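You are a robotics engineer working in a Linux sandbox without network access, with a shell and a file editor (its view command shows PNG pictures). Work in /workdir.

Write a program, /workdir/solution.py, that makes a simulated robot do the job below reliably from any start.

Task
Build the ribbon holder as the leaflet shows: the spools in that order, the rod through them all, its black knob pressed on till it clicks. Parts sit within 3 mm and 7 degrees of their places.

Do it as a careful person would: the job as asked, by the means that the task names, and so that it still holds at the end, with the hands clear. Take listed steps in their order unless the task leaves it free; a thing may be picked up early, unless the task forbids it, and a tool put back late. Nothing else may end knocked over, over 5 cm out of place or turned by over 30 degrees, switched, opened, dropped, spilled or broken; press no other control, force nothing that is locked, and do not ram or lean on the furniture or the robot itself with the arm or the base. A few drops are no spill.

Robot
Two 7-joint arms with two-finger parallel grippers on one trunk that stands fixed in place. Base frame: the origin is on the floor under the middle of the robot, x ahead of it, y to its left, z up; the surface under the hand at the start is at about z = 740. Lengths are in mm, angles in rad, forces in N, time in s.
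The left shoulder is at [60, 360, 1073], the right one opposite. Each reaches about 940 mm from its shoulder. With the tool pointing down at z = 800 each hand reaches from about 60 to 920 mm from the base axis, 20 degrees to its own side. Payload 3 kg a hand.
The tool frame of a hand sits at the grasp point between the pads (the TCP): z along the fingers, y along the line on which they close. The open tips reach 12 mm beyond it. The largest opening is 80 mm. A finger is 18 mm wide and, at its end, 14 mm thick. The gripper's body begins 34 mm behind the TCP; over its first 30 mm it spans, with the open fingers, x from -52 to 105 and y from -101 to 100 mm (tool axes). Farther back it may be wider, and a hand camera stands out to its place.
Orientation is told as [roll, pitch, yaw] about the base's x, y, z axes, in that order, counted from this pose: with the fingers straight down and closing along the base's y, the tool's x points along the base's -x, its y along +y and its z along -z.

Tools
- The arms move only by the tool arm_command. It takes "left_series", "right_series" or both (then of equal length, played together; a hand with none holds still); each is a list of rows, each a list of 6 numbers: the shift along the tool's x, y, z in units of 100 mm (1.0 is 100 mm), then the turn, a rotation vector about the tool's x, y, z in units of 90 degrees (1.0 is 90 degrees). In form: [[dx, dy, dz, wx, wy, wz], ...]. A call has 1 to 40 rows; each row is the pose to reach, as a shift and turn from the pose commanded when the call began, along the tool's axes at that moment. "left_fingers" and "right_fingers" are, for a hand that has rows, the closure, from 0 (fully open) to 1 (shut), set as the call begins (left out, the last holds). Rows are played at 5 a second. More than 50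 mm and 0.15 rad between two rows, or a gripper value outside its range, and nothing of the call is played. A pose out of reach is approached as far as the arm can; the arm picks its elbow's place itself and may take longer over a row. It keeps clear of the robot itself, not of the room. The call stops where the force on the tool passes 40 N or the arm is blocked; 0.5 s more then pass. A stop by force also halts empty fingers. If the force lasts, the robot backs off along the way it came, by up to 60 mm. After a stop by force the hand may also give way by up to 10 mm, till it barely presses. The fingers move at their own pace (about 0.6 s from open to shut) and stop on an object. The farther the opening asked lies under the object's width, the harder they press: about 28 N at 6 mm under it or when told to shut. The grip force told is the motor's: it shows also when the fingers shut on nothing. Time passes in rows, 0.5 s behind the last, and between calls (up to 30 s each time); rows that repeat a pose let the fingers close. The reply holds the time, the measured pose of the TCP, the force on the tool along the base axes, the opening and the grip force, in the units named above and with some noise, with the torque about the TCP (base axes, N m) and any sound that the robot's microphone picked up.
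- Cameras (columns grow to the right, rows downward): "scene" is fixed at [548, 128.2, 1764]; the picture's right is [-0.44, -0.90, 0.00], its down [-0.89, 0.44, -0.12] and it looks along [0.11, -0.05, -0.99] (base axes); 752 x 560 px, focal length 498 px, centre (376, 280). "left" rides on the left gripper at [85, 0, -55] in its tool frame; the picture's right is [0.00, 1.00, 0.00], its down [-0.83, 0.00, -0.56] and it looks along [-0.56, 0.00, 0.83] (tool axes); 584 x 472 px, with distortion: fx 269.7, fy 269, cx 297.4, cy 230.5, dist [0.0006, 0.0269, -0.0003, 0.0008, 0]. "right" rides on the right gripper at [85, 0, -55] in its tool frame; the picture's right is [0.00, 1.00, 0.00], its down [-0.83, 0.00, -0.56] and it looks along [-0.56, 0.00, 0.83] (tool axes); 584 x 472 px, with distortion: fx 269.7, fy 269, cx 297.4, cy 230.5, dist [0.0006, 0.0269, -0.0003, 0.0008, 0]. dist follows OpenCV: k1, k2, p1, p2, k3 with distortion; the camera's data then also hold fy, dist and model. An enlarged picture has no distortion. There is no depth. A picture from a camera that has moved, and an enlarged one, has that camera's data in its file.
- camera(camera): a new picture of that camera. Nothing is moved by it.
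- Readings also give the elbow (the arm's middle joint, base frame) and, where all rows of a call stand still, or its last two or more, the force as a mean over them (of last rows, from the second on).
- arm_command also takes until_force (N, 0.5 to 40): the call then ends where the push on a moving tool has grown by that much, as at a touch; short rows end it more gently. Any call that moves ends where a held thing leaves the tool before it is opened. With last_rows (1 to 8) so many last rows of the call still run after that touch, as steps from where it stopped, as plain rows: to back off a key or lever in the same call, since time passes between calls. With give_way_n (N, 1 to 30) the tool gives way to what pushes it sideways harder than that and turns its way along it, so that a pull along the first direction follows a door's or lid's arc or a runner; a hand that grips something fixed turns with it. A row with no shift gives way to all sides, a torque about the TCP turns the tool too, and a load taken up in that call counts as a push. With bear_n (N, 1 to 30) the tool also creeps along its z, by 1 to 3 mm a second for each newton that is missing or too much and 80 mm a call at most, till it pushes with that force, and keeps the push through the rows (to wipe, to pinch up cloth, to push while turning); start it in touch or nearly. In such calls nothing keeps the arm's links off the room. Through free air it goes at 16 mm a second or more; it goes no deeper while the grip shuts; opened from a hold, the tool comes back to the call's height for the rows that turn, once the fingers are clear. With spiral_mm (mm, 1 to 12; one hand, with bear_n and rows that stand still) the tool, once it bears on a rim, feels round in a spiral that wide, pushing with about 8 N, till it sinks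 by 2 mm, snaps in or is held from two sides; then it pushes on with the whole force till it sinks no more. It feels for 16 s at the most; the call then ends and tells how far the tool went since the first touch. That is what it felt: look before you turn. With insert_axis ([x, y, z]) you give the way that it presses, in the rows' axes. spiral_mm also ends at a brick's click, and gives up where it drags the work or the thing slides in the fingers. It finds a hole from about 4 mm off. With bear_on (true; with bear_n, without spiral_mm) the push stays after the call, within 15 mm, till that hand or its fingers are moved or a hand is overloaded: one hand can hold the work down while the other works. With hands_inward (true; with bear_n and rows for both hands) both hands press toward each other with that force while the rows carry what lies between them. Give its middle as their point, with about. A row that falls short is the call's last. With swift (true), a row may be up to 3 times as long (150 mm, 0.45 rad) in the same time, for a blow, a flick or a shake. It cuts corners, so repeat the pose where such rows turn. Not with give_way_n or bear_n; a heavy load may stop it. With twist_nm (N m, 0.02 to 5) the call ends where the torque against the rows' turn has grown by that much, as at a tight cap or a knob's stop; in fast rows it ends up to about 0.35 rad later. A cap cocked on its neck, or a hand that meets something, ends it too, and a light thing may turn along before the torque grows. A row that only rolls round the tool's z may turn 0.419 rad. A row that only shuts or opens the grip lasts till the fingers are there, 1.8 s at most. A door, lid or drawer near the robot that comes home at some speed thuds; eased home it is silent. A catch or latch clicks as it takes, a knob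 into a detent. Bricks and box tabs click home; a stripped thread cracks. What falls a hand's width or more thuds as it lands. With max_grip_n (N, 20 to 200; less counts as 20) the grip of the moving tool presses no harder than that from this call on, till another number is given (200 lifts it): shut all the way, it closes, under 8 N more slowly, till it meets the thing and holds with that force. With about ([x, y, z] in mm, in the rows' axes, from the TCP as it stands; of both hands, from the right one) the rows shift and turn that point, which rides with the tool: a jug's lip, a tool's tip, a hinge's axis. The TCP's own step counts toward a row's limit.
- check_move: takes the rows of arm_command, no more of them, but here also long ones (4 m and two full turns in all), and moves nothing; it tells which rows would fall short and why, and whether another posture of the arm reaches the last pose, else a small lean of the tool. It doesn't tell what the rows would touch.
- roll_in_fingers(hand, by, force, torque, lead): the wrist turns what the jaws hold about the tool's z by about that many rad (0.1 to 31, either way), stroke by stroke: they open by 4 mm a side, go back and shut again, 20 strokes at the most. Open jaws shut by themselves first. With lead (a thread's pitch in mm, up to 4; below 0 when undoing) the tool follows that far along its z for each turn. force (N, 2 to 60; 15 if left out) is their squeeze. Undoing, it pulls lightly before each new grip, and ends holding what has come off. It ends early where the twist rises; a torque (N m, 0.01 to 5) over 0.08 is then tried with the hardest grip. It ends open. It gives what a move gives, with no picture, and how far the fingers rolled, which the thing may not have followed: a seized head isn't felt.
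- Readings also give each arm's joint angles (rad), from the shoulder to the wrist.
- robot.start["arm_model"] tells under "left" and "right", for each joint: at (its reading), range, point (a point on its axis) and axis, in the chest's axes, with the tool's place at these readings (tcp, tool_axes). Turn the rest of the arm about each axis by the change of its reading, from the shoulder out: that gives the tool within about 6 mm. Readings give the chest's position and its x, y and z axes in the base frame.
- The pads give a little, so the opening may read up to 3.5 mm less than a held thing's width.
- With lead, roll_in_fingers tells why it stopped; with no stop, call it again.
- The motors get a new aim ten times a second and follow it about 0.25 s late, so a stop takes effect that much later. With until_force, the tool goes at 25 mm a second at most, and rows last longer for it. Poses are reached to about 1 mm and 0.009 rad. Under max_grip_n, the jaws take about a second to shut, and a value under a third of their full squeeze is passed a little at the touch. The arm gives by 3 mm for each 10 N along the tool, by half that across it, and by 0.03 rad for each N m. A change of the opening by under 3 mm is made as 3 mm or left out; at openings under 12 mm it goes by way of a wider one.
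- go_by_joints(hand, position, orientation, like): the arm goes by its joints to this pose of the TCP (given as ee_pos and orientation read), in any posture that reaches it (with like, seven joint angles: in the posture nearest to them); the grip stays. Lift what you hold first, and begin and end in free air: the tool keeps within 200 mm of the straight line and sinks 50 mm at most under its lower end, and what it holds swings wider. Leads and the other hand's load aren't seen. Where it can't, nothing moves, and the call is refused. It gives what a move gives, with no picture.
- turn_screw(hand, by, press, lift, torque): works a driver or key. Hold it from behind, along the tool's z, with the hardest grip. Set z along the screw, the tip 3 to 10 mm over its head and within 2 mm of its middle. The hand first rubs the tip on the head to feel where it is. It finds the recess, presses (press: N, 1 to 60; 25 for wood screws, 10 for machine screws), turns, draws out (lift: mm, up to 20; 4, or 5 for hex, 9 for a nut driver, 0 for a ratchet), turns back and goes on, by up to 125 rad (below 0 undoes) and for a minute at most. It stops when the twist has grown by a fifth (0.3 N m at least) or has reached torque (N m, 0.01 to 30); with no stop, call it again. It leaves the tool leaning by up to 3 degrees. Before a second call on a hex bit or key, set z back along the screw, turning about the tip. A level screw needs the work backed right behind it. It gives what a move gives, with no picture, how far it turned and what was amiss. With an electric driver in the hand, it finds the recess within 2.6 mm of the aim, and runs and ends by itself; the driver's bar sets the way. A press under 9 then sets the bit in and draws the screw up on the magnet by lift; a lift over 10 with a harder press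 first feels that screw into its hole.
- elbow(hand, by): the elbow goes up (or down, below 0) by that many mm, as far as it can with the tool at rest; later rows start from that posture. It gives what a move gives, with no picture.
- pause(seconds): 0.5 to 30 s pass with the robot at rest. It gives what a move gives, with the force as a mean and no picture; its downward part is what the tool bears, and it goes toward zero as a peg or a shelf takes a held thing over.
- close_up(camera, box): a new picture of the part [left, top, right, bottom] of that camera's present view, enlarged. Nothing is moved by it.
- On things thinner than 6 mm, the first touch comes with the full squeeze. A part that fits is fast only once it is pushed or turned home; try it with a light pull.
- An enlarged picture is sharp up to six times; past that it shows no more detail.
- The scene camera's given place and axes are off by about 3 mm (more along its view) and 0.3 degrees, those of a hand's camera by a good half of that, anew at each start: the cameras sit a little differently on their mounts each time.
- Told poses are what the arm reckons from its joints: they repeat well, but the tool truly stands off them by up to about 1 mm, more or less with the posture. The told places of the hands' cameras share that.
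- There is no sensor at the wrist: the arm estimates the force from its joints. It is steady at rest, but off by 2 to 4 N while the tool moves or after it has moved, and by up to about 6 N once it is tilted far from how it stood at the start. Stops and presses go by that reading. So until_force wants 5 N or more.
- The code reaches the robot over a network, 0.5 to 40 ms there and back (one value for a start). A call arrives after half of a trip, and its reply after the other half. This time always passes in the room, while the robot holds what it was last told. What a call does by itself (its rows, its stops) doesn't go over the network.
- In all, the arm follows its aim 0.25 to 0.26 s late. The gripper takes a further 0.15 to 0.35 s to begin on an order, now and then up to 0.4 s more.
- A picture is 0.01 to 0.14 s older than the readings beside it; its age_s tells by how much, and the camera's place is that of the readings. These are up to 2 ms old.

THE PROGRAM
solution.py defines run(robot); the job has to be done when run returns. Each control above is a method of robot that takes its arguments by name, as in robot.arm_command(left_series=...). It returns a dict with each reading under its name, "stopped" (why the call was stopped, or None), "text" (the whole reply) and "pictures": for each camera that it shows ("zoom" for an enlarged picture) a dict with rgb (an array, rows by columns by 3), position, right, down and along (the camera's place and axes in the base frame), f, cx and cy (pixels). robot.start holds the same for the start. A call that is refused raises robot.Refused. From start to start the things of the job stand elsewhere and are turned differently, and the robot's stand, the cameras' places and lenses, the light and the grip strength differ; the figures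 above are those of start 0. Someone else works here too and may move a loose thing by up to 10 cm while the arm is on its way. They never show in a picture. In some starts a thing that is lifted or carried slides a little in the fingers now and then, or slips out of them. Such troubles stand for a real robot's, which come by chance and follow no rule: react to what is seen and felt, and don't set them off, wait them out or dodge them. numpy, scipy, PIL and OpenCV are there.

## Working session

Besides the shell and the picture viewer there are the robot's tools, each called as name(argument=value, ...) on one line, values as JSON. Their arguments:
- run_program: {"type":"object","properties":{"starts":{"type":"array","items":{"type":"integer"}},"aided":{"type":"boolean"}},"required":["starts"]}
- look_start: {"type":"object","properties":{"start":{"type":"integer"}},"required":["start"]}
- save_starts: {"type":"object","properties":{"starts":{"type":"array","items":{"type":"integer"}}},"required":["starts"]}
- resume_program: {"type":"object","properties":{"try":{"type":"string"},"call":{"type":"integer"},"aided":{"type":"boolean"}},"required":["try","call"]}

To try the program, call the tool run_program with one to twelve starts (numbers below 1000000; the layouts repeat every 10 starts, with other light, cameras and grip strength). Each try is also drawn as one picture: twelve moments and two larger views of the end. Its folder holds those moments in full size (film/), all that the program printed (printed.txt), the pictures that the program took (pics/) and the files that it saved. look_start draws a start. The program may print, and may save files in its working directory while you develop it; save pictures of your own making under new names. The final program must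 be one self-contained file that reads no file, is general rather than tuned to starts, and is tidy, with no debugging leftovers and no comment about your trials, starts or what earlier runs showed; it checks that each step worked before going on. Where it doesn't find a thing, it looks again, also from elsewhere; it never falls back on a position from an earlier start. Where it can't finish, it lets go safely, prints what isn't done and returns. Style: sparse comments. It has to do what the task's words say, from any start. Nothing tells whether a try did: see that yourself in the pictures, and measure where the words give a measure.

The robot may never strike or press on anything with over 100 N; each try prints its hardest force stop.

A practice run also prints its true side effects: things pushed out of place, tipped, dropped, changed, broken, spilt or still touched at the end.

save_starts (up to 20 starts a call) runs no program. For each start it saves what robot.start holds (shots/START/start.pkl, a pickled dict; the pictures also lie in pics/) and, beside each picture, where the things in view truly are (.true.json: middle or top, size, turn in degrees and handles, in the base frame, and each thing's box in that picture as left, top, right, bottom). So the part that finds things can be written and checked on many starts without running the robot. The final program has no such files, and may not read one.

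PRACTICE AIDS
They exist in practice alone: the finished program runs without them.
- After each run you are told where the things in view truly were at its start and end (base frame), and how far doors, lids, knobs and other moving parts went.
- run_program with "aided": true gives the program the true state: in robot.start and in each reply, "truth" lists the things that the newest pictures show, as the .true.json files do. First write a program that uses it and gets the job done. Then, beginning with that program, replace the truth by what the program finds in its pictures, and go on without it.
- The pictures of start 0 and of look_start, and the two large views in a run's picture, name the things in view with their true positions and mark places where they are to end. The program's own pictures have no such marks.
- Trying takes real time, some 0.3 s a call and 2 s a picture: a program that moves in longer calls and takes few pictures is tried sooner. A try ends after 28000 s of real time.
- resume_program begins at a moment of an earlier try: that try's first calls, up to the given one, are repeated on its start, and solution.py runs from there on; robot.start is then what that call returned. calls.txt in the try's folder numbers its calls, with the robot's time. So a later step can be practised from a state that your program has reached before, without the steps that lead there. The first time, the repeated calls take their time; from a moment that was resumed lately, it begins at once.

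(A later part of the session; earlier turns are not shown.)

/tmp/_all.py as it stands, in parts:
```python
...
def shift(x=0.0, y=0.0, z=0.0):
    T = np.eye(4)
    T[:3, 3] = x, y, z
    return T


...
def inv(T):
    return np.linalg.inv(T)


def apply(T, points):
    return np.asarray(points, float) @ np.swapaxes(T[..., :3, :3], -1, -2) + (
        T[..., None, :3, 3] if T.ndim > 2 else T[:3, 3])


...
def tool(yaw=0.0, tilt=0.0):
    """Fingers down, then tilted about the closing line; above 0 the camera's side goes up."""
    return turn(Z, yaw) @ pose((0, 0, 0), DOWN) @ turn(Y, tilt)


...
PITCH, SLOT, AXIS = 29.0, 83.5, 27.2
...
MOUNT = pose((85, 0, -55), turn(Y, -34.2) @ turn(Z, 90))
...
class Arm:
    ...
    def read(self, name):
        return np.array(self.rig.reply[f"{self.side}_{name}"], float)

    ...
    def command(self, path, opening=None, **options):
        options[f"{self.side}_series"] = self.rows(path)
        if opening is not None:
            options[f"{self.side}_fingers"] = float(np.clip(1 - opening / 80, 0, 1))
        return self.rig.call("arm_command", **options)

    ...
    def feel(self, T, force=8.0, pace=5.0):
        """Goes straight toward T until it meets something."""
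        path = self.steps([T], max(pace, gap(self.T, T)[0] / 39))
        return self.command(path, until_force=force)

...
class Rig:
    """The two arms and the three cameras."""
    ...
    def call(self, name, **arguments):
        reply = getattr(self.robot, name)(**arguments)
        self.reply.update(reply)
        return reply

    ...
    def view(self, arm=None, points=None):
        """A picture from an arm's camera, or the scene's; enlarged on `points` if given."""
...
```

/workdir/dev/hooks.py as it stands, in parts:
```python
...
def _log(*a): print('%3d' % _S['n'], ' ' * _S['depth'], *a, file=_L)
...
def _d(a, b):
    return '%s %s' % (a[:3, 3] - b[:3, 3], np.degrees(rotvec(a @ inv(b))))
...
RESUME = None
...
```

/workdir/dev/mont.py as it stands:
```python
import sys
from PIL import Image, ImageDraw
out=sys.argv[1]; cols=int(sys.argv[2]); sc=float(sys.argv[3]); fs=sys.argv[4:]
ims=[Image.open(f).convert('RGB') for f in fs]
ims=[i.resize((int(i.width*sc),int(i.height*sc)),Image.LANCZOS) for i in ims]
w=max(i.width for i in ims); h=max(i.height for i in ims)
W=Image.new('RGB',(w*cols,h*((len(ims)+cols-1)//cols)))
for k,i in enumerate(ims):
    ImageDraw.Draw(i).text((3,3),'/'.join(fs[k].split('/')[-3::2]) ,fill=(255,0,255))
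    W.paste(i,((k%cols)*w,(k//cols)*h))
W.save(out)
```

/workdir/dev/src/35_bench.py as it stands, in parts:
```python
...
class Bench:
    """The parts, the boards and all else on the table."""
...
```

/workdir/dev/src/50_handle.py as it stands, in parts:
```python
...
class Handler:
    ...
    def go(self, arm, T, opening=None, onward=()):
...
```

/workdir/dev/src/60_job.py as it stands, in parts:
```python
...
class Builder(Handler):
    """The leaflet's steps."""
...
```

```bash
cd /workdir; cat dev/src/60_job.py dev/hooks.py; cat dev/build.sh dev/resume.sh dev/sub.py; cat dev/dbg.py
```

```text
# ---------------------------------------------------------------- the job

class Builder(Handler):
    """The leaflet's steps."""

    def prepare(self):
        rig, bench = self.rig, self.bench
        rig.scene_white = white_of(rig.lenses["scene"]["rgb"])
        for arm in rig.arms:
            arm.white = white_of(rig.lenses[arm.side]["rgb"])
            mount, share = true_mount(rig.lenses[arm.side], arm.white, arm.opening)
            arm.mount = mount if share > 0.5 else MOUNT
            arm.move(arm.home, pace=45)
        view = rig.view()
        rig.scene_white = view.white = white_of(view.rgb)
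        bench.map_table(view)
        if not bench.find(bench.base, view):
            self.search(bench.base)
        from_above = bench.base.T
        arm = self.nearer(from_above[:3, 3])
        self.look(arm, bench.base, self.peer(arm, from_above[:3, 3]))
        error = (bench.base.T - from_above)[:3, 3] * (X + Y)
        if norm(error) < 15:
            rig.scene_T = view.T = shift(*error) @ view.T
        self.park(arm)
        for part in bench.survey(view):
            self.search(part)

    def lay_base(self):
        bench = self.bench
        poses, _ = sites(bench)
        self.site = poses[0]
        if gap(self.site, bench.base.T)[0] < 1e-3:
            bench.base.built = True
            return
        for part in bench.parts[1:]:
            if clearance(poses[:1], bench.base, part)[0] < 10:
                task = self.task(part, self.site) if part in bench.panels + [bench.knob] else None
                if not (task and self.restage(part, task)) and not self.restage(part):
                    self.drag(part)
        self.set_down(self.fetch(bench.base, Task(self.rig.arms, [self.site])))
        if gap(self.site, bench.base.T)[0] > 8:
            raise Trouble("the base did not come to lie at its place")
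        bench.base.built = True

    def task(self, part, base):
        bench, rig, along = self.bench, self.rig, base[:3, 0]
        if part in bench.panels:
            taken = [p.place[0, 3] for p in bench.panels if p.built]
            return Task(rig.arms, [base @ shift(x, 0, 43) @ LYING for x in (-SLOT, SLOT) if x not in taken],
                        tilts=(-60, 42), strictness=0.2)
        goals = [base @ part.place]
        if part is bench.rod:
            return Task([rig.right], goals, [along * d for d in (205, 110, 17)], (-24, -20), 2)
        if part is bench.knob:
            return Task([rig.left], goals, [along * d for d in (-25, 0)])
        return Task(rig.arms, goals, tilts=(24, 32) if part is bench.rail else (0, 20))

    def see_base(self, view, held=()):
        bench = self.bench
        firm = [p for p in bench.mounted() if p in bench.panels]
        T = bench.base.T
        prior = shift(T[0, 3], T[1, 3], TABLE + 11) @ turn(Z, heading(T[:3, 0]))
        T, share = fit(alone(bench.base.shape) + [(p.shape, p.place) for p in firm], prior, [view],
                       np.array([5, 5, 1.5, 0.1, 0.1, 3]), bench.things(bench.base, *firm) + list(held), 5.5)
        if share < 0.45:
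            raise Trouble("the base is not where it was")
        bench.set_base(T)

    def sight(self, arm, points=None):
        """Measures the held part and the holder in one picture."""
        view = self.rig.view(arm, points)
        self.see_grip(arm, view)
        self.see_base(view, [(arm.load.part.shape, arm.T @ inv(arm.load.grasp))])

    def take(self, part):
        """Fetches a part for its place; gives the arm, and the tool's pose with the part that far from its place."""
        bench = self.bench
        arm = self.fetch(part, self.task(part, bench.base.T))
        place = inv(bench.base.T) @ arm.load.goal
        if part in bench.panels:
            part.place = shift(SLOT * np.sign(place[0, 3]), 0, 43) @ LYING
        return arm, lambda x=0.0, y=0.0, z=0.0: bench.base.T @ shift(x, y, z) @ place @ arm.load.grasp

    def lower(self, part, depth, clear):
        """Lowers a part by `depth` into its seat; from `clear` above that it passes over all else."""
        arm, aim = self.take(part)
        self.go(arm, aim(z=clear), onward=[[aim()]])
        self.sight(arm)
        arm.move(aim(z=clear))
        arm.feel(aim(z=depth + 6), 10)
        for x, y in ((0, 0), (0, 0), (1.5, 0), (-1.5, 0), (0, 1.5), (0, -1.5)):
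            self.sight(arm)
            arm.settle(aim(x, y, depth + 3))
            arm.feel(aim(x, y, -3), 10, 2.5)
            self.feel_grip(arm)
            if arm.T[2, 3] - aim()[2, 3] < 2.5:
                break
            arm.move(shift(z=6) @ arm.T)
        else:
            raise Trouble(f"the {part.name} does not go into its seat")
        self.let_go(arm)
        arm.move(shift(z=50) @ arm.T)
        self.confirm(part, self.rig.view(arm))

    def offset(self, part, view):
        """How far a part sits from its place (mm, degrees), and how well the picture bears that out."""
        prior = self.bench.base.T @ part.place
        T, share = fit(alone(part.shape), prior, [view], np.array([3, 3, 3, 4, 4, 4]), self.bench.things(part), 5.5)
        return gap(T, prior)[0], gap(T, prior)[1] if part.shape.boxes else angle(T[:3, 2], prior[:3, 2]), share

    def confirm(self, part, view):
        self.see_base(view)
        distance, turned, share = self.offset(part, view)
        if distance > 2.8 or turned > 6 or share < 0.45:
            raise Trouble(f"the {part.name} does not sit in its place")
        part.built, part.T = True, self.bench.base.T @ part.place

    def thread_rod(self):
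        rod = self.bench.rod
        arm, aim = self.take(rod)
        self.go(arm, aim(215, 0, 25), onward=[[aim(205), aim(17)]])
        self.sight(arm)
        arm.move(aim(210))
        for _ in range(2):
            self.sight(arm, apply(self.bench.base.T, [(SLOT, -50, -10), (SLOT, 50, 90)]))
            arm.settle(aim(200))
        arm.feel(aim(17), 9)
        self.feel_grip(arm)
        if gap(arm.T, aim(17))[0] > 4:
            arm.move(aim(210), pace=15)
            raise Trouble("the rod does not go through")
        self.let_go(arm)
        rod.built, rod.T = True, self.bench.base.T @ rod.place
        arm.move(self.behind_rod(32))
        arm.grip(0)
        arm.feel(self.behind_rod(-4), 7, 3)

    def behind_rod(self, distance):
        """The right tool's pose with its shut fingertips that far behind the seated rod's head."""
        return self.bench.base.T @ shift(107.5 + distance, 0, AXIS) @ tool(180, -24) @ shift(9, 0, -12)

    def press_knob(self):
        knob, right = self.bench.knob, self.rig.right
        arm, aim = self.take(knob)
        self.go(right, self.behind_rod(25), 0)
        right.feel(self.behind_rod(-4), 6, 3)
        self.go(arm, aim(-25, 0, 20), onward=[[aim(-25), aim()]])
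        self.sight(arm)
        arm.move(aim(-20))
        self.sight(arm)
        arm.settle(aim(-17))
        reply = arm.feel(aim(12), 25, 2)
        print(reply["text"], gap(arm.T, aim()), (inv(self.bench.base.T) @ arm.T @ inv(arm.load.grasp))[:3, 3])
        self.sight(arm)
        self.let_go(arm)
        arm.move(shift(z=50) @ arm.T)
        right.move(self.behind_rod(15), shift(z=60) @ self.behind_rod(15))
        self.confirm(knob, self.rig.view(arm))

    def audit(self):
        """With the arms aside: finds the holder, checks what is mounted and finds what lies loose."""
        bench = self.bench
        self.park(*self.rig.arms)
        view = self.rig.view(None, apply(bench.base.T, 1.25 * bench.base.shape.corners() + 30 * Z))
        try:
            self.see_base(view)
        except Trouble:
            self.search(bench.base)
            bench.set_base(bench.base.T)
            view = self.rig.view(None, apply(bench.base.T, 1.25 * bench.base.shape.corners() + 30 * Z))
        whole = self.rig.view()
        for part in bench.parts[1:]:
            if part.built:
                continue
            if part.T is not None:
                T, share = bench.measure(part, whole, part.T, 5.5)
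                if share > 0.6:
                    continue
            self.search(part)

    def recover(self):
        """Frees both hands and takes stock anew."""
        for arm in self.rig.arms:
            if arm.load:
                arm.grip(0)
                try:
                    self.feel_grip(arm)
                    arm.move(shift(z=40) @ arm.T, pace=15)
                    self.put_away(arm)
                except Trouble as why:
                    print(why)
            if gap(arm.T, arm.home)[0] > 20:
                arm.move(shift(z=max(0, TABLE + 130 - arm.T[2, 3])) @ arm.T, pace=15)
        self.audit()

    def steps(self):
        bench = self.bench
        return ([(bench.base, self.lay_base)]
                + [(panel, lambda p=panel: self.lower(p, 14, 40)) for panel in bench.panels]
                + [(spool, lambda p=spool: self.lower(p, 9, 62)) for spool in bench.spools]
                + [(bench.rod, self.thread_rod), (bench.knob, self.press_knob),
                   (bench.rail, lambda: self.lower(bench.rail, 12, 35))])

    def build(self):
        bench = self.bench
        self.prepare()
        for k, spool in enumerate(bench.spools):
            spool.place = shift((k - 2) * PITCH, 0, AXIS) @ LYING
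        troubles = 0
        while troubles < 4:
            todo = [step for part, step in self.steps() if not part.built]
            if not todo:
                break
            try:
                todo[0]()
            except Trouble as why:
                print(why)
                troubles += 1
                self.recover()
        self.park(*self.rig.arms)


def run(robot):
    rig = Rig(robot)
    Builder(rig, Bench(rig)).build()


# ================= dev hooks
import pickle as _pk, time as _tm, traceback as _tb, io as _io
np.set_printoptions(precision=1, suppress=True, linewidth=200)
_L = open('log.txt', 'w', buffering=1); _S = {'n': 0, 'k': 0, 'depth': 0, 'b': None, 't0': _tm.time()}
def _log(*a): print('%3d' % _S['n'], ' ' * _S['depth'], *a, file=_L)
def _pp(T): return '%s y%.1f t%.1f' % (T[:3, 3], wrap(heading(T[:3, 1]) - 90), tilt_of(T))
def _d(a, b):
    return '%s %s' % (a[:3, 3] - b[:3, 3], np.degrees(rotvec(a @ inv(b))))
_call = Rig.call
def _c(self, name, **a):
    r = _call(self, name, **a); _S['n'] += 1
    if r.get('stopped'): _log('STOP', r['stopped'][:110])
    for l in r['text'].split('\n'):
        if 'sound' in l or 'click' in l or 'thud' in l: _log('SOUND', l)
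    if name == 'go_by_joints': _log('SWING')
    return r
Rig.call = _c
def _r(self, path):
    reply = self.rig.robot.check_move(**{f"{self.side}_series": self.rows(path)}); _S['n'] += 1
    ok = not any("fall short" in key for key in reply)
    if not ok: _log('noreach', self.side, len(path), reply['text'][22:110].replace('\n', ' '))
    return ok
Arm.reaches = _r
_fit = fit
def fit(pieces, prior, views, spread, others=(), *a, **k):
    T, share = _fit(pieces, prior, views, spread, others, *a, **k)
    _S['last'] = (pieces, T, share, views[-1], others, prior)
    return T, share
def _shot(tag):
    pieces, T, share, view, others, prior = _S['last']
    if _S.get('view') is not view:
        _S['view'] = view; _S['im'] = (255 * (view.rgb[..., ::-1] / 255) ** .7).astype(np.uint8).copy()
    im = _S['im']
    for j, (shape, m) in enumerate(pieces):
        P, N, o = shape.contour(apply(inv(T @ m), view.eye)); P = apply(T @ m, P)
        if len(P):
            k = view.sees(P, list(others) + [(s, T @ mm) for i, (s, mm) in enumerate(pieces) if i != j])
            for uv, oo in zip(view.project(P[k]), o[k]):
                cv2.circle(im, (int(uv[0] * 16), int(uv[1] * 16)), 16, (255, 0, 255) if oo else (255, 255, 0), -1, cv2.LINE_AA, 4)
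    cv2.imwrite('f%03d.jpg' % _S['n'], im)
    _log(tag, '%.2f' % share, T[:3, 3], 'moved', _d(T, prior))
def _wrap(cls, name, before=None, after=None):
    f = getattr(cls, name)
    def g(self, *a, **k):
        if before: before(self, *a, **k)
        _S['depth'] += bool(before)
        try: r = f(self, *a, **k)
        except Trouble as e:
            if not getattr(e, 'told', 0): _log('TROUBLE in', name, e); e.told = 1
            raise
        finally: _S['depth'] -= bool(before)
        if after: after(self, r, *a, **k)
        return r
    setattr(cls, name, g)
def _nm(a): return ' '.join(getattr(x, 'name', None) or getattr(x, 'side', '') for x in a)
def _state(self, tag):
    b = self.bench
    st = dict(parts=[(p.T, p.built, p.place) for p in b.boards + b.parts], top=b.top, clutter=b.clutter, ground=b.ground, site=self.site,
              arms=[(a.mount, a.white) for a in self.rig.arms], scene=(self.rig.scene_T, self.rig.scene_white),
              start={k: v for k, v in _S['start'].items() if k != 'truth'})
    import gzip
    if not any(a.load for a in self.rig.arms):
        with gzip.open('st%03d.pkl' % _S['n'], 'wb', compresslevel=1) as f: _pk.dump(st, f)
for _n in ('lay_base', 'lower', 'thread_rod', 'press_knob', 'recover'):
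    if hasattr(Builder, _n):
        _wrap(Builder, _n, lambda s, *a, _n=_n, **k: (_log('==', _n, _nm(a), 'wall %d' % (_tm.time() - _S['t0'])), _state(s, _n)))
for _n in ('restage', 'drag', 'search'):
    _wrap(Handler, _n, lambda s, *a, _n=_n, **k: _log(_n, _nm(a)))
_wrap(Handler, 'pick', None, lambda s, arm, p, t: _log('picked', p.name, arm.side, 'c%.1f' % arm.load.cost, _pp(arm.load.source @ arm.load.grasp), '->', _pp(arm.load.goal @ arm.load.grasp), 'w%.1f' % arm.opening))
_wrap(Handler, 'look', None, lambda s, r, arm, p, *a: _shot('look ' + p.kind))
_wrap(Handler, 'see_grip', None, lambda s, r, arm, v: _shot('grip'))
_wrap(Builder, 'see_base', None, lambda s, r, *a: _shot('base'))
_wrap(Builder, 'offset', None, lambda s, r, p, *a: _shot('check ' + p.kind))
_wrap(Bench, 'find', None, lambda s, r, p, *a: _log('find', p.name, r and p.T[:3, 3], r and p.T[:3, 2 if p.shape.drums else 0]))
_wrap(Arm, 'feel', None, lambda s, r, T, *a: _log('feel', s.side, 'short', s.T[:3, 3] - T[:3, 3], 'F', s.read('wrist_force')))
_wrap(Builder, 'prepare', None, lambda s, r: _log('mounts', [_d(a.mount, MOUNT) for a in s.rig.arms]))
RESUME = None
_run = run
def run(robot):
    _S['start'] = dict(robot.start)
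    if RESUME:
        import gzip, base64
        st = _pk.loads(gzip.decompress(base64.b64decode(RESUME[0]))); _S['start'] = st['start']; _S['n'] = RESUME[1]
        init = Rig.__init__
        def ini(self, robot):
            class R: start = st['start']
            init(self, R); self.robot = robot; self.reply.update(robot.start)
        Rig.__init__ = ini
        def prep(self):
            b = self.bench
            for p, (T, built, place) in zip(b.boards + b.parts, st['parts']): p.T, p.built, p.place = T, built, place
            b.top, b.clutter, b.ground, self.site = st['top'], st['clutter'], st['ground'], st['site']
            for a, (m, w) in zip(self.rig.arms, st['arms']): a.mount, a.white = m, w
            self.rig.scene_T, self.rig.scene_white = st['scene']
            b.base.built = b.base.built or RESUME[1] > 30 and self.site is not None and gap(self.site, b.base.T)[0] < 8
        Builder.prepare = prep
    try: _run(robot)
    except Exception:
        _log(_tb.format_exc()[-900:]); print(_tb.format_exc()[-500:])
    _log('END wall %d' % (_tm.time() - _S['t0']))
#!/bin/bash
# build.sh [final | extra.py]
cd /workdir
if [ "$1" = final ]; then cat dev/src/*.py > solution.py; else cat dev/src/*.py dev/hooks.py $1 > solution.py; fi
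python3 -m py_compile solution.py && wc -l solution.py
#!/bin/bash
# resume.sh RUN CALL [extra.py] : builds solution.py with the saved state of that call
cd /workdir
f=$(ls runs/$(printf %03d $1)_*/st$(printf %03d $2).pkl)
(cat dev/src/*.py dev/hooks.py; echo "RESUME = ('$(base64 -w0 $f)', $2)"; [ -n "$3" ] && cat $3) > solution.py
python3 -m py_compile solution.py && ls -la solution.py
def sub(p,a,b):
    import glob
    p=glob.glob('/workdir/dev/src/'+p+'*')[0] if p[0].isdigit() else '/workdir/dev/'+p
    s=open(p).read(); assert s.count(a)>=1,(p,a); open(p,'w').write(s.replace(a,b))
def cut(p,a,b,new):
    import glob
    p=glob.glob('/workdir/dev/src/'+p+'*')[0] if p[0].isdigit() else '/workdir/dev/'+p
    s=open(p).read(); i=s.index(a); j=s.index(b,i+1) if b else len(s); open(p,'w').write(s[:i]+new+s[j:])
import os, glob, json, pickle, sys, time
_src=''.join(open(f).read() for f in sorted(glob.glob('/workdir/dev/src/*.py')))
open('/tmp/_all.py','w').write(_src)
exec(compile(_src,'/tmp/_all.py','exec'))
np.set_printoptions(precision=2,suppress=True,linewidth=160)
def loadpic(p):
    c=json.load(open(p+'.json')); c['rgb']=cv2.imread(p+'.png')[...,::-1].copy(); return c
def runview(run,n):
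    d=glob.glob(f'/workdir/runs/{run:03d}_*')[0]
    p=glob.glob(f'{d}/pics/{n:03d}_*.png')[0][:-4]; c=loadpic(p)
    cam='scene' if c['position'][2]>1500 else ('left' if run==5 else 'right')
    return View(c,camera_pose(c),white_of(loadpic(f'{d}/pics/000_{cam}')['rgb']))
def draw(view,items,others=(),scale=1,gamma=.7):
    im=(255*(view.rgb[...,::-1]/255)**gamma).astype(np.uint8); im=cv2.resize(im,None,fx=scale,fy=scale,interpolation=cv2.INTER_CUBIC)
    for shape,T in items:
        P,N,o=shape.contour(apply(inv(T),view.eye)); P=apply(T,P)
        if not len(P): continue
        k=view.sees(P,others)
        for uv,oo in zip((view.project(P[k])+.5)*scale-.5,o[k]):
            cv2.circle(im,(int(uv[0]*16),int(uv[1]*16)),16,(255,0,255) if oo else (255,255,0),-1,cv2.LINE_AA,4)
    return im
def sheet(ims,cols,path='/tmp/a.png',sc=1):
    ims=[cv2.resize(i,None,fx=sc,fy=sc,interpolation=cv2.INTER_AREA) for i in ims]
    h=max(i.shape[0] for i in ims); w=max(i.shape[1] for i in ims)
    W=np.zeros((h*((len(ims)+cols-1)//cols),w*cols,3),np.uint8)
    for k,i in enumerate(ims): W[k//cols*h:k//cols*h+i.shape[0],k%cols*w:k%cols*w+i.shape[1]]=i
    cv2.imwrite(path,W)
def pp(T): return '%s %s'%(T[:3,3],Rotation.from_matrix(T[:3,:3]).as_euler('xyz',degrees=True))
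def truthT(t,kind):
    c=np.array(t['centre'])
    return c
KIND={'ribbon holder base':'base','end panel':'panel','spool rod':'rod','top rail':'rail','rod knob':'knob','holder parts board':'parts board','reel board':'reel board','satin ribbon spool':'spool'}
def shotview(n):
    c=loadpic(f'/workdir/shots/{n}/pics/000_scene'); st=pickle.load(open(f'/workdir/shots/{n}/start.pkl','rb'))
    class R: start=st
    rig=Rig(R)
    return View(c,camera_pose(c),white_of(c['rgb']),rig.left.blockers()+rig.right.blockers()), json.load(open(f'/workdir/shots/{n}/pics/000_scene.true.json'))['things'],rig
class FakeRig(Rig):
    def view(self,arm=None,points=None): return self.v
def shotbench(n):
    v,tr,rig=shotview(n); rig.__class__=FakeRig; rig.v=v
    b=Bench(rig); miss=b.survey(v); return b,v,tr,miss
def loadstate(run,n):
    import gzip
    st=pickle.load(gzip.open(glob.glob(f'/workdir/runs/{run:03d}_*/st{n:03d}.pkl')[0]))
    class R: start=st['start']
    rig=Rig(R); b=Bench(rig); B=Builder(rig,b)
    for p,(T,built,place) in zip(b.boards+b.parts,st['parts']): p.T,p.built,p.place=T,built,place
    b.top,b.clutter,b.ground,B.site=st['top'],st['clutter'],st['ground'],st['site']
    for a,(m,w) in zip(rig.arms,st['arms']): a.mount,a.white=m,w
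    rig.scene_T,rig.scene_white=st['scene']
    return B,b,rig
def ft(T): return '%d,%d,%d y%d t%d'%(*T[:3,3],wrap(heading(T[:3,1])-90),tilt_of(T))
def desc(g): return '%s%.1f(%s > %s)'%(g.arm.side[0],g.cost,ft(g.source@g.grasp),ft(g.goal@g.grasp))
```

```bash
cd /workdir; cut -c1-170 runs/016_start0/log.txt | head -90; ls runs/016_start0 | tr '\n' ' '
```

```text
 38  == lower first panel   wall 0
 38   restage first panel  
 42    look panel 0.86 [600.  254.9 745.7] moved [ 1.3  0.2 -0.2] [ 6.4  0.3 -0.3]
 44    feel left short [-0.3 -0.8 -0.3] F [ 0.7  0.5 -0.6]
 46    picked first panel left c2.1 [599.6 239.  755.9] y-91.4 t19.9 -> [769.9 141.7 756.2] y60.2 t19.9 w47.5
 49    grip 0.89 [761.7 128.8 774.7] moved [ 0.2  0.4 -0.9] [-1.9  1.2 -0.2]
 51    feel left short [ 0.3 -0.2  2.4] F [-1.1  0.7  2.8]
 54    look panel 0.79 [761.4 126.3 746.1] moved [-1.  -1.4  1.6] [-2.8  1.6  0.1]
 55   noreach left 16 hort: row 5, 6, 7, 8, 9, 10, 11, 12, 13, 14, 15, 16 (row 5: joint 7 at its end (1 is at 
 56   noreach left 8 hort: row 5, 6, 7, 8 (row 5: joint 7 at its end (1 is at the shoulder); short by 6.0 mm 
 57   noreach left 17 hort: row 5, 6, 7, 8, 9, 10, 11, 12, 13, 14, 15, 16, 17 (row 5: joint 7 at its end (1 is
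 58   noreach left 9 hort: row 5, 6, 7, 8, 9 (row 5: joint 7 at its end (1 is at the shoulder); short by 0.0 
 59   noreach left 17 hort: row 5, 6, 7, 8, 9, 10, 11, 12, 13, 14, 15, 16, 17 (row 5: joint 7 at its end (1 is
 60   noreach left 9 hort: row 5, 6, 7, 8, 9 (row 5: joint 7 at its end (1 is at the shoulder); short by 0.0 
 61   noreach left 17 hort: row 3, 4, 5, 6, 7, 8 (row 3: the arm is stretched; short by 3.0 mm and 0.105 rad; 
 62   noreach left 9 hort: row 3, 4, 5, 6, 7, 8, 9 (row 3: the arm is stretched; short by 3.0 mm and 0.105 ra
 65   noreach right 23 short: row 16, 17, 18 (row 16: joint 2, 7 at its end (1 is at the shoulder); short by 2.
 68   noreach right 23 short: row 16, 17, 18 (row 16: joint 2, 7 at its end (1 is at the shoulder); short by 2.
 73   look panel 0.80 [762.4 126.1 744.6] moved [ 0.7 -0.8 -1.3] [-9.4  4.1  0.2]
 75   feel right short [-0.5 -0.1 -0.3] F [-1.1  0.9  2.5]
 77   picked first panel right c5.1 [753.7 110.8 756.4] y-119.6 t44.1 -> [630.7 122.2 811.2] y90.0 t-45.8 w47.5
 81   grip 0.79 [630.6 134.6 832.5] moved [ 0.2  2.1 -0.1] [ 5.2 -0.1 -0. ]
 81   base 0.97 [631.9  50.2 750.4] moved [ 1.1  0.6 -0.6] [0.  0.  0.3]
 83   feel right short [ 0.3 -0.   0.3] F [-1.1  0.   2.1]
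 84   grip 0.83 [631.4 133.6 813.7] moved [-0.3  0.  -0. ] [0.6 0.2 0.1]
 84   base 0.97 [632.   50.1 750.6] moved [ 0.1 -0.1 -0.4] [-0.  -0.  -0.1]
 88   STOP stopped in row 5 (right hand): the force on the tool changed by as much as was asked; the commanded pose now l
 88   feel right short [-0.4 -0.1 14.5] F [-0.6  1.5  2.7]
 90   grip 0.83 [630.7 133.5 810.6] moved [-0.1 -0.1 -0. ] [-0.1  0.1  0.1]
 90   base 0.97 [632.   49.9 750.5] moved [-0.  -0.2 -0.5] [-0. -0. -0.]
 94   STOP stopped in row 5 (right hand): the force on the tool changed by as much as was asked; the commanded pose now l
 94   feel right short [-0.3 -0.3 14.9] F [-0.6  0.3  1.6]
 96   grip 0.79 [631.2 133.  810.3] moved [-0.  0.  0.] [-0.2  0.1  0.1]
 96   base 0.98 [632.   49.9 750.3] moved [-0.   0.  -0.7] [ 0. -0.  0.]
100   STOP stopped in row 5 (right hand): the force on the tool changed by as much as was asked; the commanded pose now l
100   feel right short [ 0.2  0.4 15.2] F [-1.   1.   3.2]
102   grip 0.80 [631.2 132.1 811.4] moved [-0.   0.1  0.1] [-0.5  0.1  0.1]
102   base 0.97 [631.9  50.  750.6] moved [-0.1  0.1 -0.4] [ 0. -0. -0.]
106   STOP stopped in row 6 (right hand): the force on the tool changed by as much as was asked; the commanded pose now l
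106   feel right short [ 0.   0.7 15. ] F [-0.2  0.   2.1]
108   grip 0.81 [630.9 135.1 810.6] moved [-0. -0.  0.] [-0.1  0.   0.1]
108   base 0.97 [631.9  50.  750.4] moved [ 0.  -0.  -0.6] [0.  0.  0.1]
112   STOP stopped in row 6 (right hand): the force on the tool changed by as much as was asked; the commanded pose now l
112   feel right short [ 0.5 -0.3 15.3] F [-0.2  0.7  1.8]
114   grip 0.79 [632.2 133.2 811.2] moved [-0. -0. -0.] [0.2 0.  0.1]
114   base 0.96 [631.9  49.8 750.8] moved [ 0.  -0.2 -0.2] [-0.  -0.  -0.1]
118   STOP stopped in row 6 (right hand): the force on the tool changed by as much as was asked; the commanded pose now l
118   feel right short [ 0.9  0.6 14.4] F [-1.8  0.4  0.6]
119   TROUBLE in lower the first panel does not go into its seat
119  == recover  wall 134
124   grip 0.84 [ 609.6 -418.2  775.9] moved [0.3 0.1 0.6] [0.8 0.  0.3]
126   STOP stopped in row 4 (right hand): the force on the tool changed by as much as was asked; the commanded pose now l
126   feel right short [-0.6 -0.6  6.3] F [0.1 0.2 0.6]
129   look panel 0.90 [ 607.5 -417.1  745.9] moved [ 0.2  1.4 -2.4] [ 7.  -0.3 -0.3]
133   base 0.98 [630.7  49.4 751.7] moved [-1.3 -0.5  0.7] [-0.   0.  -0.1]
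134  == lower first panel   wall 166
138   look panel 0.84 [ 607.3 -417.3  745.5] moved [-0.2 -0.2 -0.4] [ 1.   0.7 -0. ]
140   feel right short [ 0.3 -0.1  0. ] F [-0.6  1.3  1.1]
142   picked first panel right c3.5 [ 607.6 -390.3  756.7] y89.7 t43.9 -> [630.5 121.4 820.4] y90.2 t-46.1 w47.5
145   grip 0.87 [630.5 133.6 833.9] moved [ 0.   0.6 -1.7] [5.5 0.1 0. ]
145   base 0.98 [632.   50.1 750.6] moved [ 1.3  0.7 -0.4] [ 0.  -0.   0.2]
147   feel right short [ 0.2 -0.4 -0.5] F [-0.4  0.6  1.9]
148   grip 0.89 [631.7 133.2 813.2] moved [-0.1 -0.  -0. ] [0.3 0.2 0. ]
148   base 0.96 [631.9  50.2 750.4] moved [-0.1  0.1 -0.6] [ 0.  -0.  -0.1]
152   STOP stopped in row 6 (right hand): the force on the tool changed by as much as was asked; the commanded pose now l
152   feel right short [ 0.   0.2 14.5] F [-0.2  1.8  1.9]
154   grip 0.91 [631.  133.5 810.5] moved [-0.  -0.1 -0. ] [-0.4  0.1  0. ]
154   base 0.97 [631.9  49.9 750.7] moved [-0.  -0.3 -0.3] [ 0. -0.  0.]
158   STOP stopped in row 7 (right hand): the force on the tool changed by as much as was asked; the commanded pose now l
158   feel right short [ 0.5  0.6 14.4] F [-0.4  0.5  1.5]
160   grip 0.90 [631.  132.9 810.4] moved [-0.  -0.1  0. ] [0.1 0.  0.1]
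160   base 0.97 [631.8  49.8 750.5] moved [-0.1 -0.  -0.5] [-0.  -0.   0.1]
164   STOP stopped in row 6 (right hand): the force on the tool changed by as much as was asked; the commanded pose now l
164   feel right short [ 0.8  0.1 14.9] F [0.2 0.3 1.4]
166   grip 0.88 [631.5 132.4 811.3] moved [-0.   0.1 -0.1] [-0.   0.1  0.1]
166   base 0.96 [632.1  50.1 750.6] moved [ 0.3  0.3 -0.4] [ 0.  -0.  -0.1]
170   STOP stopped in row 7 (right hand): the force on the tool changed by as much as was asked; the commanded pose now l
170   feel right short [ 0.5 -0.2 14.2] F [-0.3  1.5  0.8]
172   grip 0.87 [632.1 134.6 810.7] moved [-0.  -0.2  0. ] [-0.2  0.   0. ]
172   base 0.97 [632.1  50.1 750.6] moved [-0.  -0.  -0.4] [ 0.  -0.  -0.1]
176   STOP stopped in row 6 (right hand): the force on the tool changed by as much as was asked; the commanded pose now l
176   feel right short [ 0.3 -0.  15. ] F [-1.  2.  1.]
178   grip 0.87 [633.1 133.8 811. ] moved [ 0. -0. -0.] [ 0.1 -0.   0. ]
178   base 0.96 [631.8  50.2 750.4] moved [-0.2  0.2 -0.6] [ 0.  -0.   0.1]
182   STOP stopped in row 7 (right hand): the force on the tool changed by as much as was asked; the commanded pose now l
182   feel right short [ 1.   0.3 14.6] F [-0.9  0.3  1.4]
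183   TROUBLE in lower the first panel does not go into its seat
183  == recover  wall 244
188   grip 0.89 [ 598.9 -419.7  775.2] moved [ 0.1  0.2 -1.2] [3.  0.  0.2]
190   STOP stopped in row 4 (right hand): the force on the tool changed by as much as was asked; the commanded pose now l
calls.txt f042.jpg f049.jpg f054.jpg f073.jpg f081.jpg f084.jpg f090.jpg f096.jpg f102.jpg f108.jpg f114.jpg f124.jpg f129.jpg f133.jpg f138.jpg f145.jpg f148.jpg f154.jpg f160.jpg f166.jpg f172.jpg f178.jpg f188.jpg f193.jpg f197.jpg f202.jpg f209.jpg f212.jpg f218.jpg f224.jpg f230.jpg f236.jpg f242.jpg f252.jpg f257.jpg f261.jpg f266.jpg f273.jpg f276.jpg f282.jpg f286.jpg f292.jpg f298.jpg f304.jpg f314.jpg f319.jpg f323.jpg film film.png log.txt pics printed.txt solution.py st038.pkl st134.pkl st198.pkl st262.pkl 
```

View /workdir/start0/pics/000_scene.png

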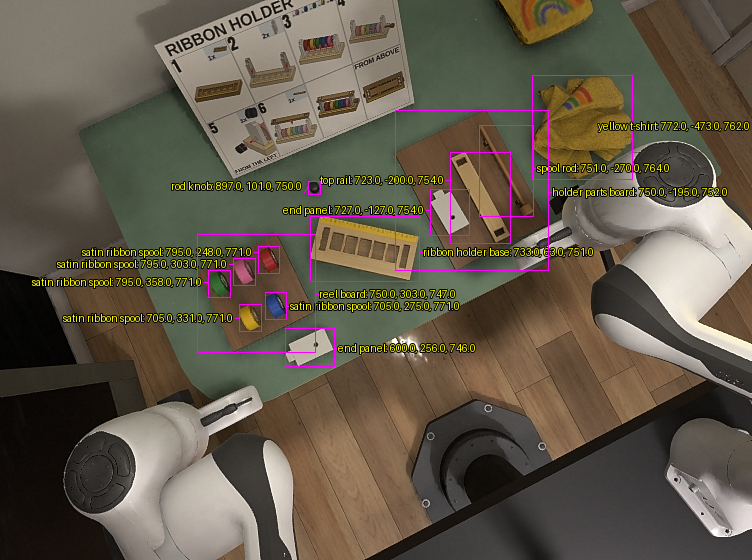

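```bash
cd /workdir; python3 dev/mont.py /tmp/a.png 2 1.3 runs/016_start0/f148.jpg runs/016_start0/f154.jpg; ls runs/016_start0/film | head -20; sed -n '148,156p' runs/016_start0/calls.txt | cut -c1-260
```

```text
00_46s.png
01_68s.png
02_91s.png
03_107s.png
04_126s.png
05_153s.png
06_181s.png
07_211s.png
08_235s.png
09_276s.png
10_326s.png
11_358s.png
148 174.4 s camera
149 175.4 s arm_command
150 176.1 s arm_command
151 176.9 s arm_command
152 178.5 s arm_command
153 179.3 s arm_command
154 179.3 s camera
155 180.4 s arm_command
156 181.1 s arm_command
```

View /tmp/a.png

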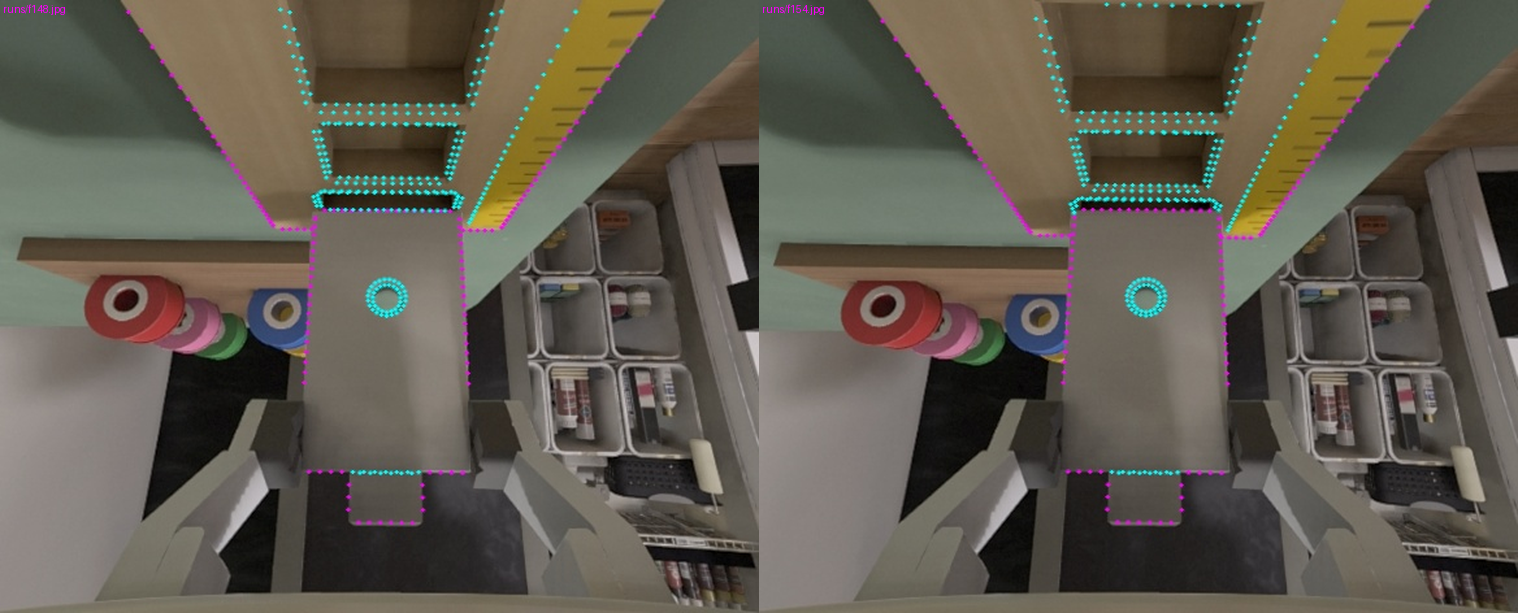

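```bash
cd /workdir; cat > /tmp/x.py <<'E'

def run(robot):
    import pickle, gzip, base64
    st = _pk.loads(gzip.decompress(base64.b64decode(RESUME[0])))
    class R: start = st['start']
    rig = Rig(R); rig.robot = robot; rig.reply.update(robot.start)
    a = rig.right; T0 = a.T
    def show(tag, r):
        _log(tag, _d(a.T, T0), 'F', a.read('wrist_force'), 'M', a.read('wrist_torque')*100, 'w', a.opening)
    r = a.feel(shift(z=-20) @ T0, 18, 1.0); show('18', r); _log(r['text'][:600])
    r = a.feel(shift(z=-20) @ T0, 28, 1.0); show('28', r)
    rig.call('camera', camera='right')
    T1 = a.T
    for k in (1,2,3,4):
        r = a.command([shift(z=-1.5*k) @ T1]*3); show('push', r)
    rig.call('camera', camera='right')
E
dev/resume.sh 16 134 /tmp/x.py
```

```text
-rw-r--r-- 1 agent agent 2572648 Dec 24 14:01 solution.py
```

resume_program(try="016_start0", call=151)

```text
start 0: the program ran to its end; ended at 188 s after 8 calls; force stops 0; side effects: ribbon end0 is still touched; picture: runs/017_start0/film.png
truly, at the start (base frame, mm): ribbon holder base middle [733.0, 63.0, 751.0], turned 51.0 degrees; satin ribbon spool middle [795.0, 248.0, 771.0], turned 38.0 degrees; satin ribbon spool middle [705.0, 331.0, 771.0], turned 38.0 degrees; satin ribbon spool middle [795.0, 358.0, 771.0], turned 38.0 degrees; satin ribbon spool middle [705.0, 275.0, 771.0], turned 38.0 degrees; satin ribbon spool middle [795.0, 303.0, 771.0], turned 38.0 degrees; end panel middle [600.0, 256.0, 746.0], turned 88.0 degrees; end panel middle [727.0, -127.0, 754.0], turned 3.0 degrees; spool rod middle [751.0, -270.0, 764.0], turned -90.0 degrees; top rail middle [723.0, -200.0, 754.0], turned 0.0 degrees; rod knob middle [897.0, 101.0, 750.0], turned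 -15.0 degrees; holder parts board middle [750.0, -195.0, 752.0], turned -90.0 degrees; reel board middle [750.0, 303.0, 747.0], turned -90.0 degrees; yellow t-shirt middle [772.0, -473.0, 762.0], its own corners (two of the hem, then the upper outer ends) [[721.0, -480.0, 745.0], [740.0, -471.0, 742.0], [810.0, -530.0, 741.0], [688.0, -395.0, 741.0]], the middle of its top edge [820.0, -429.0, 742.0], 22% lying open
truly, at the end (base frame, mm): ribbon holder base middle [631.0, 49.0, 751.0], turned -90.0 degrees; satin ribbon spool middle [795.0, 248.0, 771.0], turned 38.0 degrees; satin ribbon spool middle [705.0, 331.0, 771.0], turned 38.0 degrees; satin ribbon spool middle [795.0, 358.0, 771.0], turned 38.0 degrees; satin ribbon spool middle [705.0, 275.0, 771.0], turned 38.0 degrees; satin ribbon spool middle [795.0, 303.0, 771.0], turned 38.0 degrees; end panel middle [632.0, 134.0, 807.0], turned 91.0 degrees; end panel middle [727.0, -127.0, 754.0], turned 3.0 degrees; spool rod middle [751.0, -270.0, 764.0], turned -90.0 degrees; top rail middle [723.0, -200.0, 754.0], turned 0.0 degrees; rod knob middle [897.0, 101.0, 750.0], turned -15.0 degrees; reel board middle [750.0, 303.0, 747.0], turned -90.0 degrees; holder parts board middle [750.0, -195.0, 752.0], turned -90.0 degrees; leaflet middle [1078.0, 31.0, 873.0], turned -93.0 degrees
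```

```bash
cd /workdir; cat runs/017_start0/log.txt | cut -c1-420; ls runs/017_start0/pics runs/017_start0/film; cat shots/0/pics/000_scene.true.json 2>/dev/null | head -30 || ls shots
```

```text
  1  STOP stopped in row 12 (right hand): the force on the tool changed by as much as was asked; the commanded pose now 
  1  feel right short [ 0.2  1.8 19.3] F [0.5 0.1 3.8]
  1  18 [ 0.2  1.8 -0.7] [ 0.  -0.3  0.3] F [0.5 0.1 3.8] M [-17.  -7.  13.] w 47.2
  1  time_s: 178.9
left_ee_pos: [390.8, 429.1, 1015.1]
left_orientation: [-0.004, 0.003, 0.003]
left_wrist_force: [1.0, 0.3, -1.1]
left_wrist_torque: [-0.07, -0.17, 0.01]
left_gripper_width: 56.0
left_finger_force: 0.1
left_joint angles: [-0.031, -0.602, -0.182, 2.791, -0.12, 0.955, -0.106]
left_elbow: [-52.0, 371.0, 1379.0]
right_ee_pos: [631.7, 126.4, 840.1]
right_orientation: [-0.01, -0.705, 1.585]
right_wrist_force: [0.5, 0.1, 3.8]
right_wrist_torque: [-0.17, -0.07, 0.13]
right_gripper_width: 47.2
right_finger_force: 26.7
right_joint angles: [0.113, 0.937, 0.651, 1.646, 0.339, 0.346, -1.436]
ri
  2  feel right short [ 0.   2.  15.2] F [-2.   4.7 30.4]
  2  28 [ 0.   2.  -4.8] [ 0.9 -0.6  0.4] F [-2.   4.7 30.4] M [-4. 10.  5.] w 47.3
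  4  push [ 0.2  2.3 -5.1] [ 0.8 -0.6  0.4] F [-2.9  4.7 31.9] M [-5. 14.  5.] w 47.2
  5  push [  0.2   1.  -11.5] [ 0.4 -0.3 -0. ] F [-1.4  3.7 26.6] M [-9.  7. 26.] w 47.5
  6  push [  0.2   0.7 -11.5] [ 0.8 -0.5  0.4] F [-0.3  2.3 23.1] M [-6. 15. 22.] w 47.5
  7  push [  0.1   1.7 -11.5] [ 0.7 -0.6  0.3] F [ 0.2  1.5 20.1] M [-11.   5.  18.] w 47.5
runs/017_start0/film:
00_46s.png
01_61s.png
02_73s.png
03_78s.png
04_90s.png
05_101s.png
06_112s.png
07_125s.png
08_141s.png
09_152s.png
10_171s.png
11_188s.png

runs/017_start0/pics:
184_right.json
184_right.png
189_right.json
189_right.png
{"time_s": 0.0, "things": [{"name": "ribbon holder base", "centre": [733.0, 63.0, 751.0], "size": [208.0, 92.0, 22.0], "yaw": 51.0, "tilt": 0, "foot_top_z": [740.0, 762.0], "box": [310, 216, 419, 281]}, {"name": "satin ribbon spool", "centre": [795.0, 248.0, 771.0], "size": [50.0, 50.0, 22.0], "yaw": 38.0, "tilt": 90, "foot_top_z": [746.0, 796.0], "box": [258, 246, 279, 273]}, {"name": "satin ribbon spool", "centre": [705.0, 331.0, 771.0], "size": [50.0, 50.0, 22.0], "yaw": 38.0, "tilt": 90, "foot_top_z": [746.0, 796.0], "box": [239, 304, 261, 331]}, {"name": "satin ribbon spool", "centre": [795.0, 358.0, 771.0], "size": [50.0, 50.0, 22.0], "yaw": 38.0, "tilt": 90, "foot_top_z": [746.0, 796.0], "box": [208, 270, 230, 297]}, {"name": "satin ribbon spool", "centre": [705.0, 275.0, 771.0], "size": [50.0, 50.0, 22.0], "yaw": 38.0, "tilt": 90, "foot_top_z": [746.0, 796.0], "box": [265, 292, 286, 319]}, {"name": "satin ribbon spool", "centre": [795.0, 303.0, 771.0], "size": [50.0, 50.0, 22.0], "yaw": 38.0, "tilt": 90, "foot_top_z": [746.0, 796.0], "box": [233, 258, 255, 285]}, {"name": "end panel", "centre": [600.0, 256.0, 746.0], "size": [92.0, 48.0, 12.0], "yaw": 88.0, "tilt": 0, "foot_top_z":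 [740.0, 752.0], "box": [285, 328, 334, 366]}, {"name": "end panel", "centre": [727.0, -127.0, 754.0], "size": [92.0, 48.0, 12.0], "yaw": 3.0, "tilt": 0, "foot_top_z": [748.0, 760.0], "box": [430, 189, 469, 235]}, {"name": "spool rod", "centre": [751.0, -270.0, 764.0], "size": [22.0, 22.0, 211.0], "yaw": -90.0, "tilt": 90, "foot_top_z": [751.0, 776.0], "box": [479, 125, 533, 216]}, {"name": "top rail", "centre": [723.0, -200.0, 754.0], "size": [200.0, 34.0, 12.0], "yaw": 0.0, "tilt": 0, "foot_top_z": [748.0, 760.0], "box": [450, 152, 510, 243]}, {"name": "rod knob", "centre": [897.0, 101.0, 750.0], "size": [22.0, 22.0, 20.0], "yaw": -15.0, "tilt": 0, "foot_top_z": [740.0, 760.0], "box": [308, 181, 320, 194]}, {"name": "holder parts board", "centre": [750.0, -195.0, 752.0], "size": [220.0, 280.0, 24.0], "yaw": -90.0, "tilt": 0, "foot_top_z": [740.0, 764.0], "box": [395, 110, 548, 270]}, {"name": "reel board", "centre": [750.0, 303.0, 747.0], "size": [180.0, 180.0, 15.0], "yaw": -90.0, "tilt": 0, "foot_top_z": [740.0, 755.0], "box": [197, 234, 315, 352]}, {"name": "yellow t-shirt", "centre": [772.0, -473.0, 762.0], "corners": [[779.0, -358.0, 760.0], [667.0, -401.0, 755.0], [690.0, -550.0, 742.0], [852.0, -532.0, 750.0]], "top_z": 810.0, "own_corners": [[721.0, -480.0, 745.0], [740.0, -471.0, 742.0], [810.0, -530.0, 741.0], [688.0, -395.0, 741.0]], "lies_open": 0.22, "neck": [820.0, -429.0, 742.0], "box": [532, 75, 632, 179]}]}
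```

View /workdir/runs/017_start0/film.png

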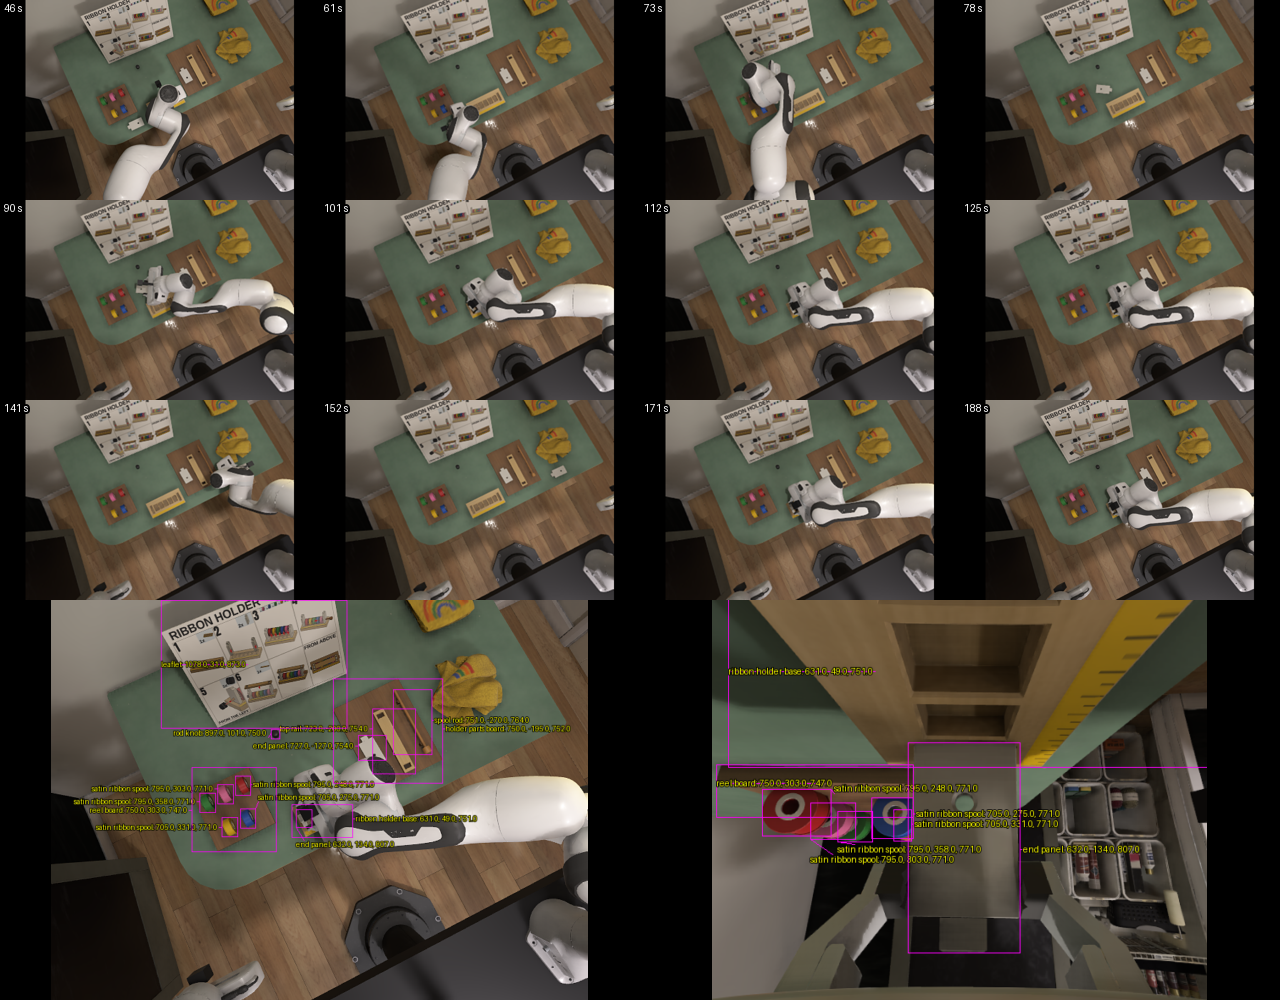

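```bash
cd /workdir; cat > /tmp/x.py <<'E'

def _setup(robot):
    import gzip, base64
    st = _pk.loads(gzip.decompress(base64.b64decode(RESUME[0])))
    class R: start = st['start']
    rig = Rig(R); rig.robot = robot; rig.reply.update(robot.start); b = Bench(rig); B = Builder(rig, b)
    for p, (T, built, place) in zip(b.boards + b.parts, st['parts']): p.T, p.built, p.place = T, built, place
    b.top, b.clutter, b.ground, B.site = st['top'], st['clutter'], st['ground'], st['site']
    for a, (m, w) in zip(rig.arms, st['arms']): a.mount, a.white = m, w
    rig.scene_T, rig.scene_white = st['scene']; _S['start'] = st['start']; _S['n'] = RESUME[1]
    return B, b, rig
E
cp /tmp/x.py dev/setup.py; cat >> /tmp/x.py <<'E'
def run(robot):
    B, b, rig = _setup(robot); a = rig.left
    p = apply(b.base.T, (-SLOT, 0, 11))
    for yaw, tilt, d in ((0, 34, 135), (-90, 34, 135), (-90, 10, 135), (0, 5, 135)):
        B.go(a, shift(*p) @ tool(yaw, tilt) @ MOUNT @ shift(z=-d) @ inv(MOUNT), 80)
        v = rig.view(a, apply(b.base.T, [(-SLOT + i, j, 11) for i in (-18, 18) for j in (-32, 32)]))
        _pk.dump((v, b.base.T), open('v%d.pkl' % _S['n'], 'wb'))
E
dev/resume.sh 16 134 /tmp/x.py
```

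```text
-rw-r--r-- 1 agent agent 2573028 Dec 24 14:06 solution.py
```

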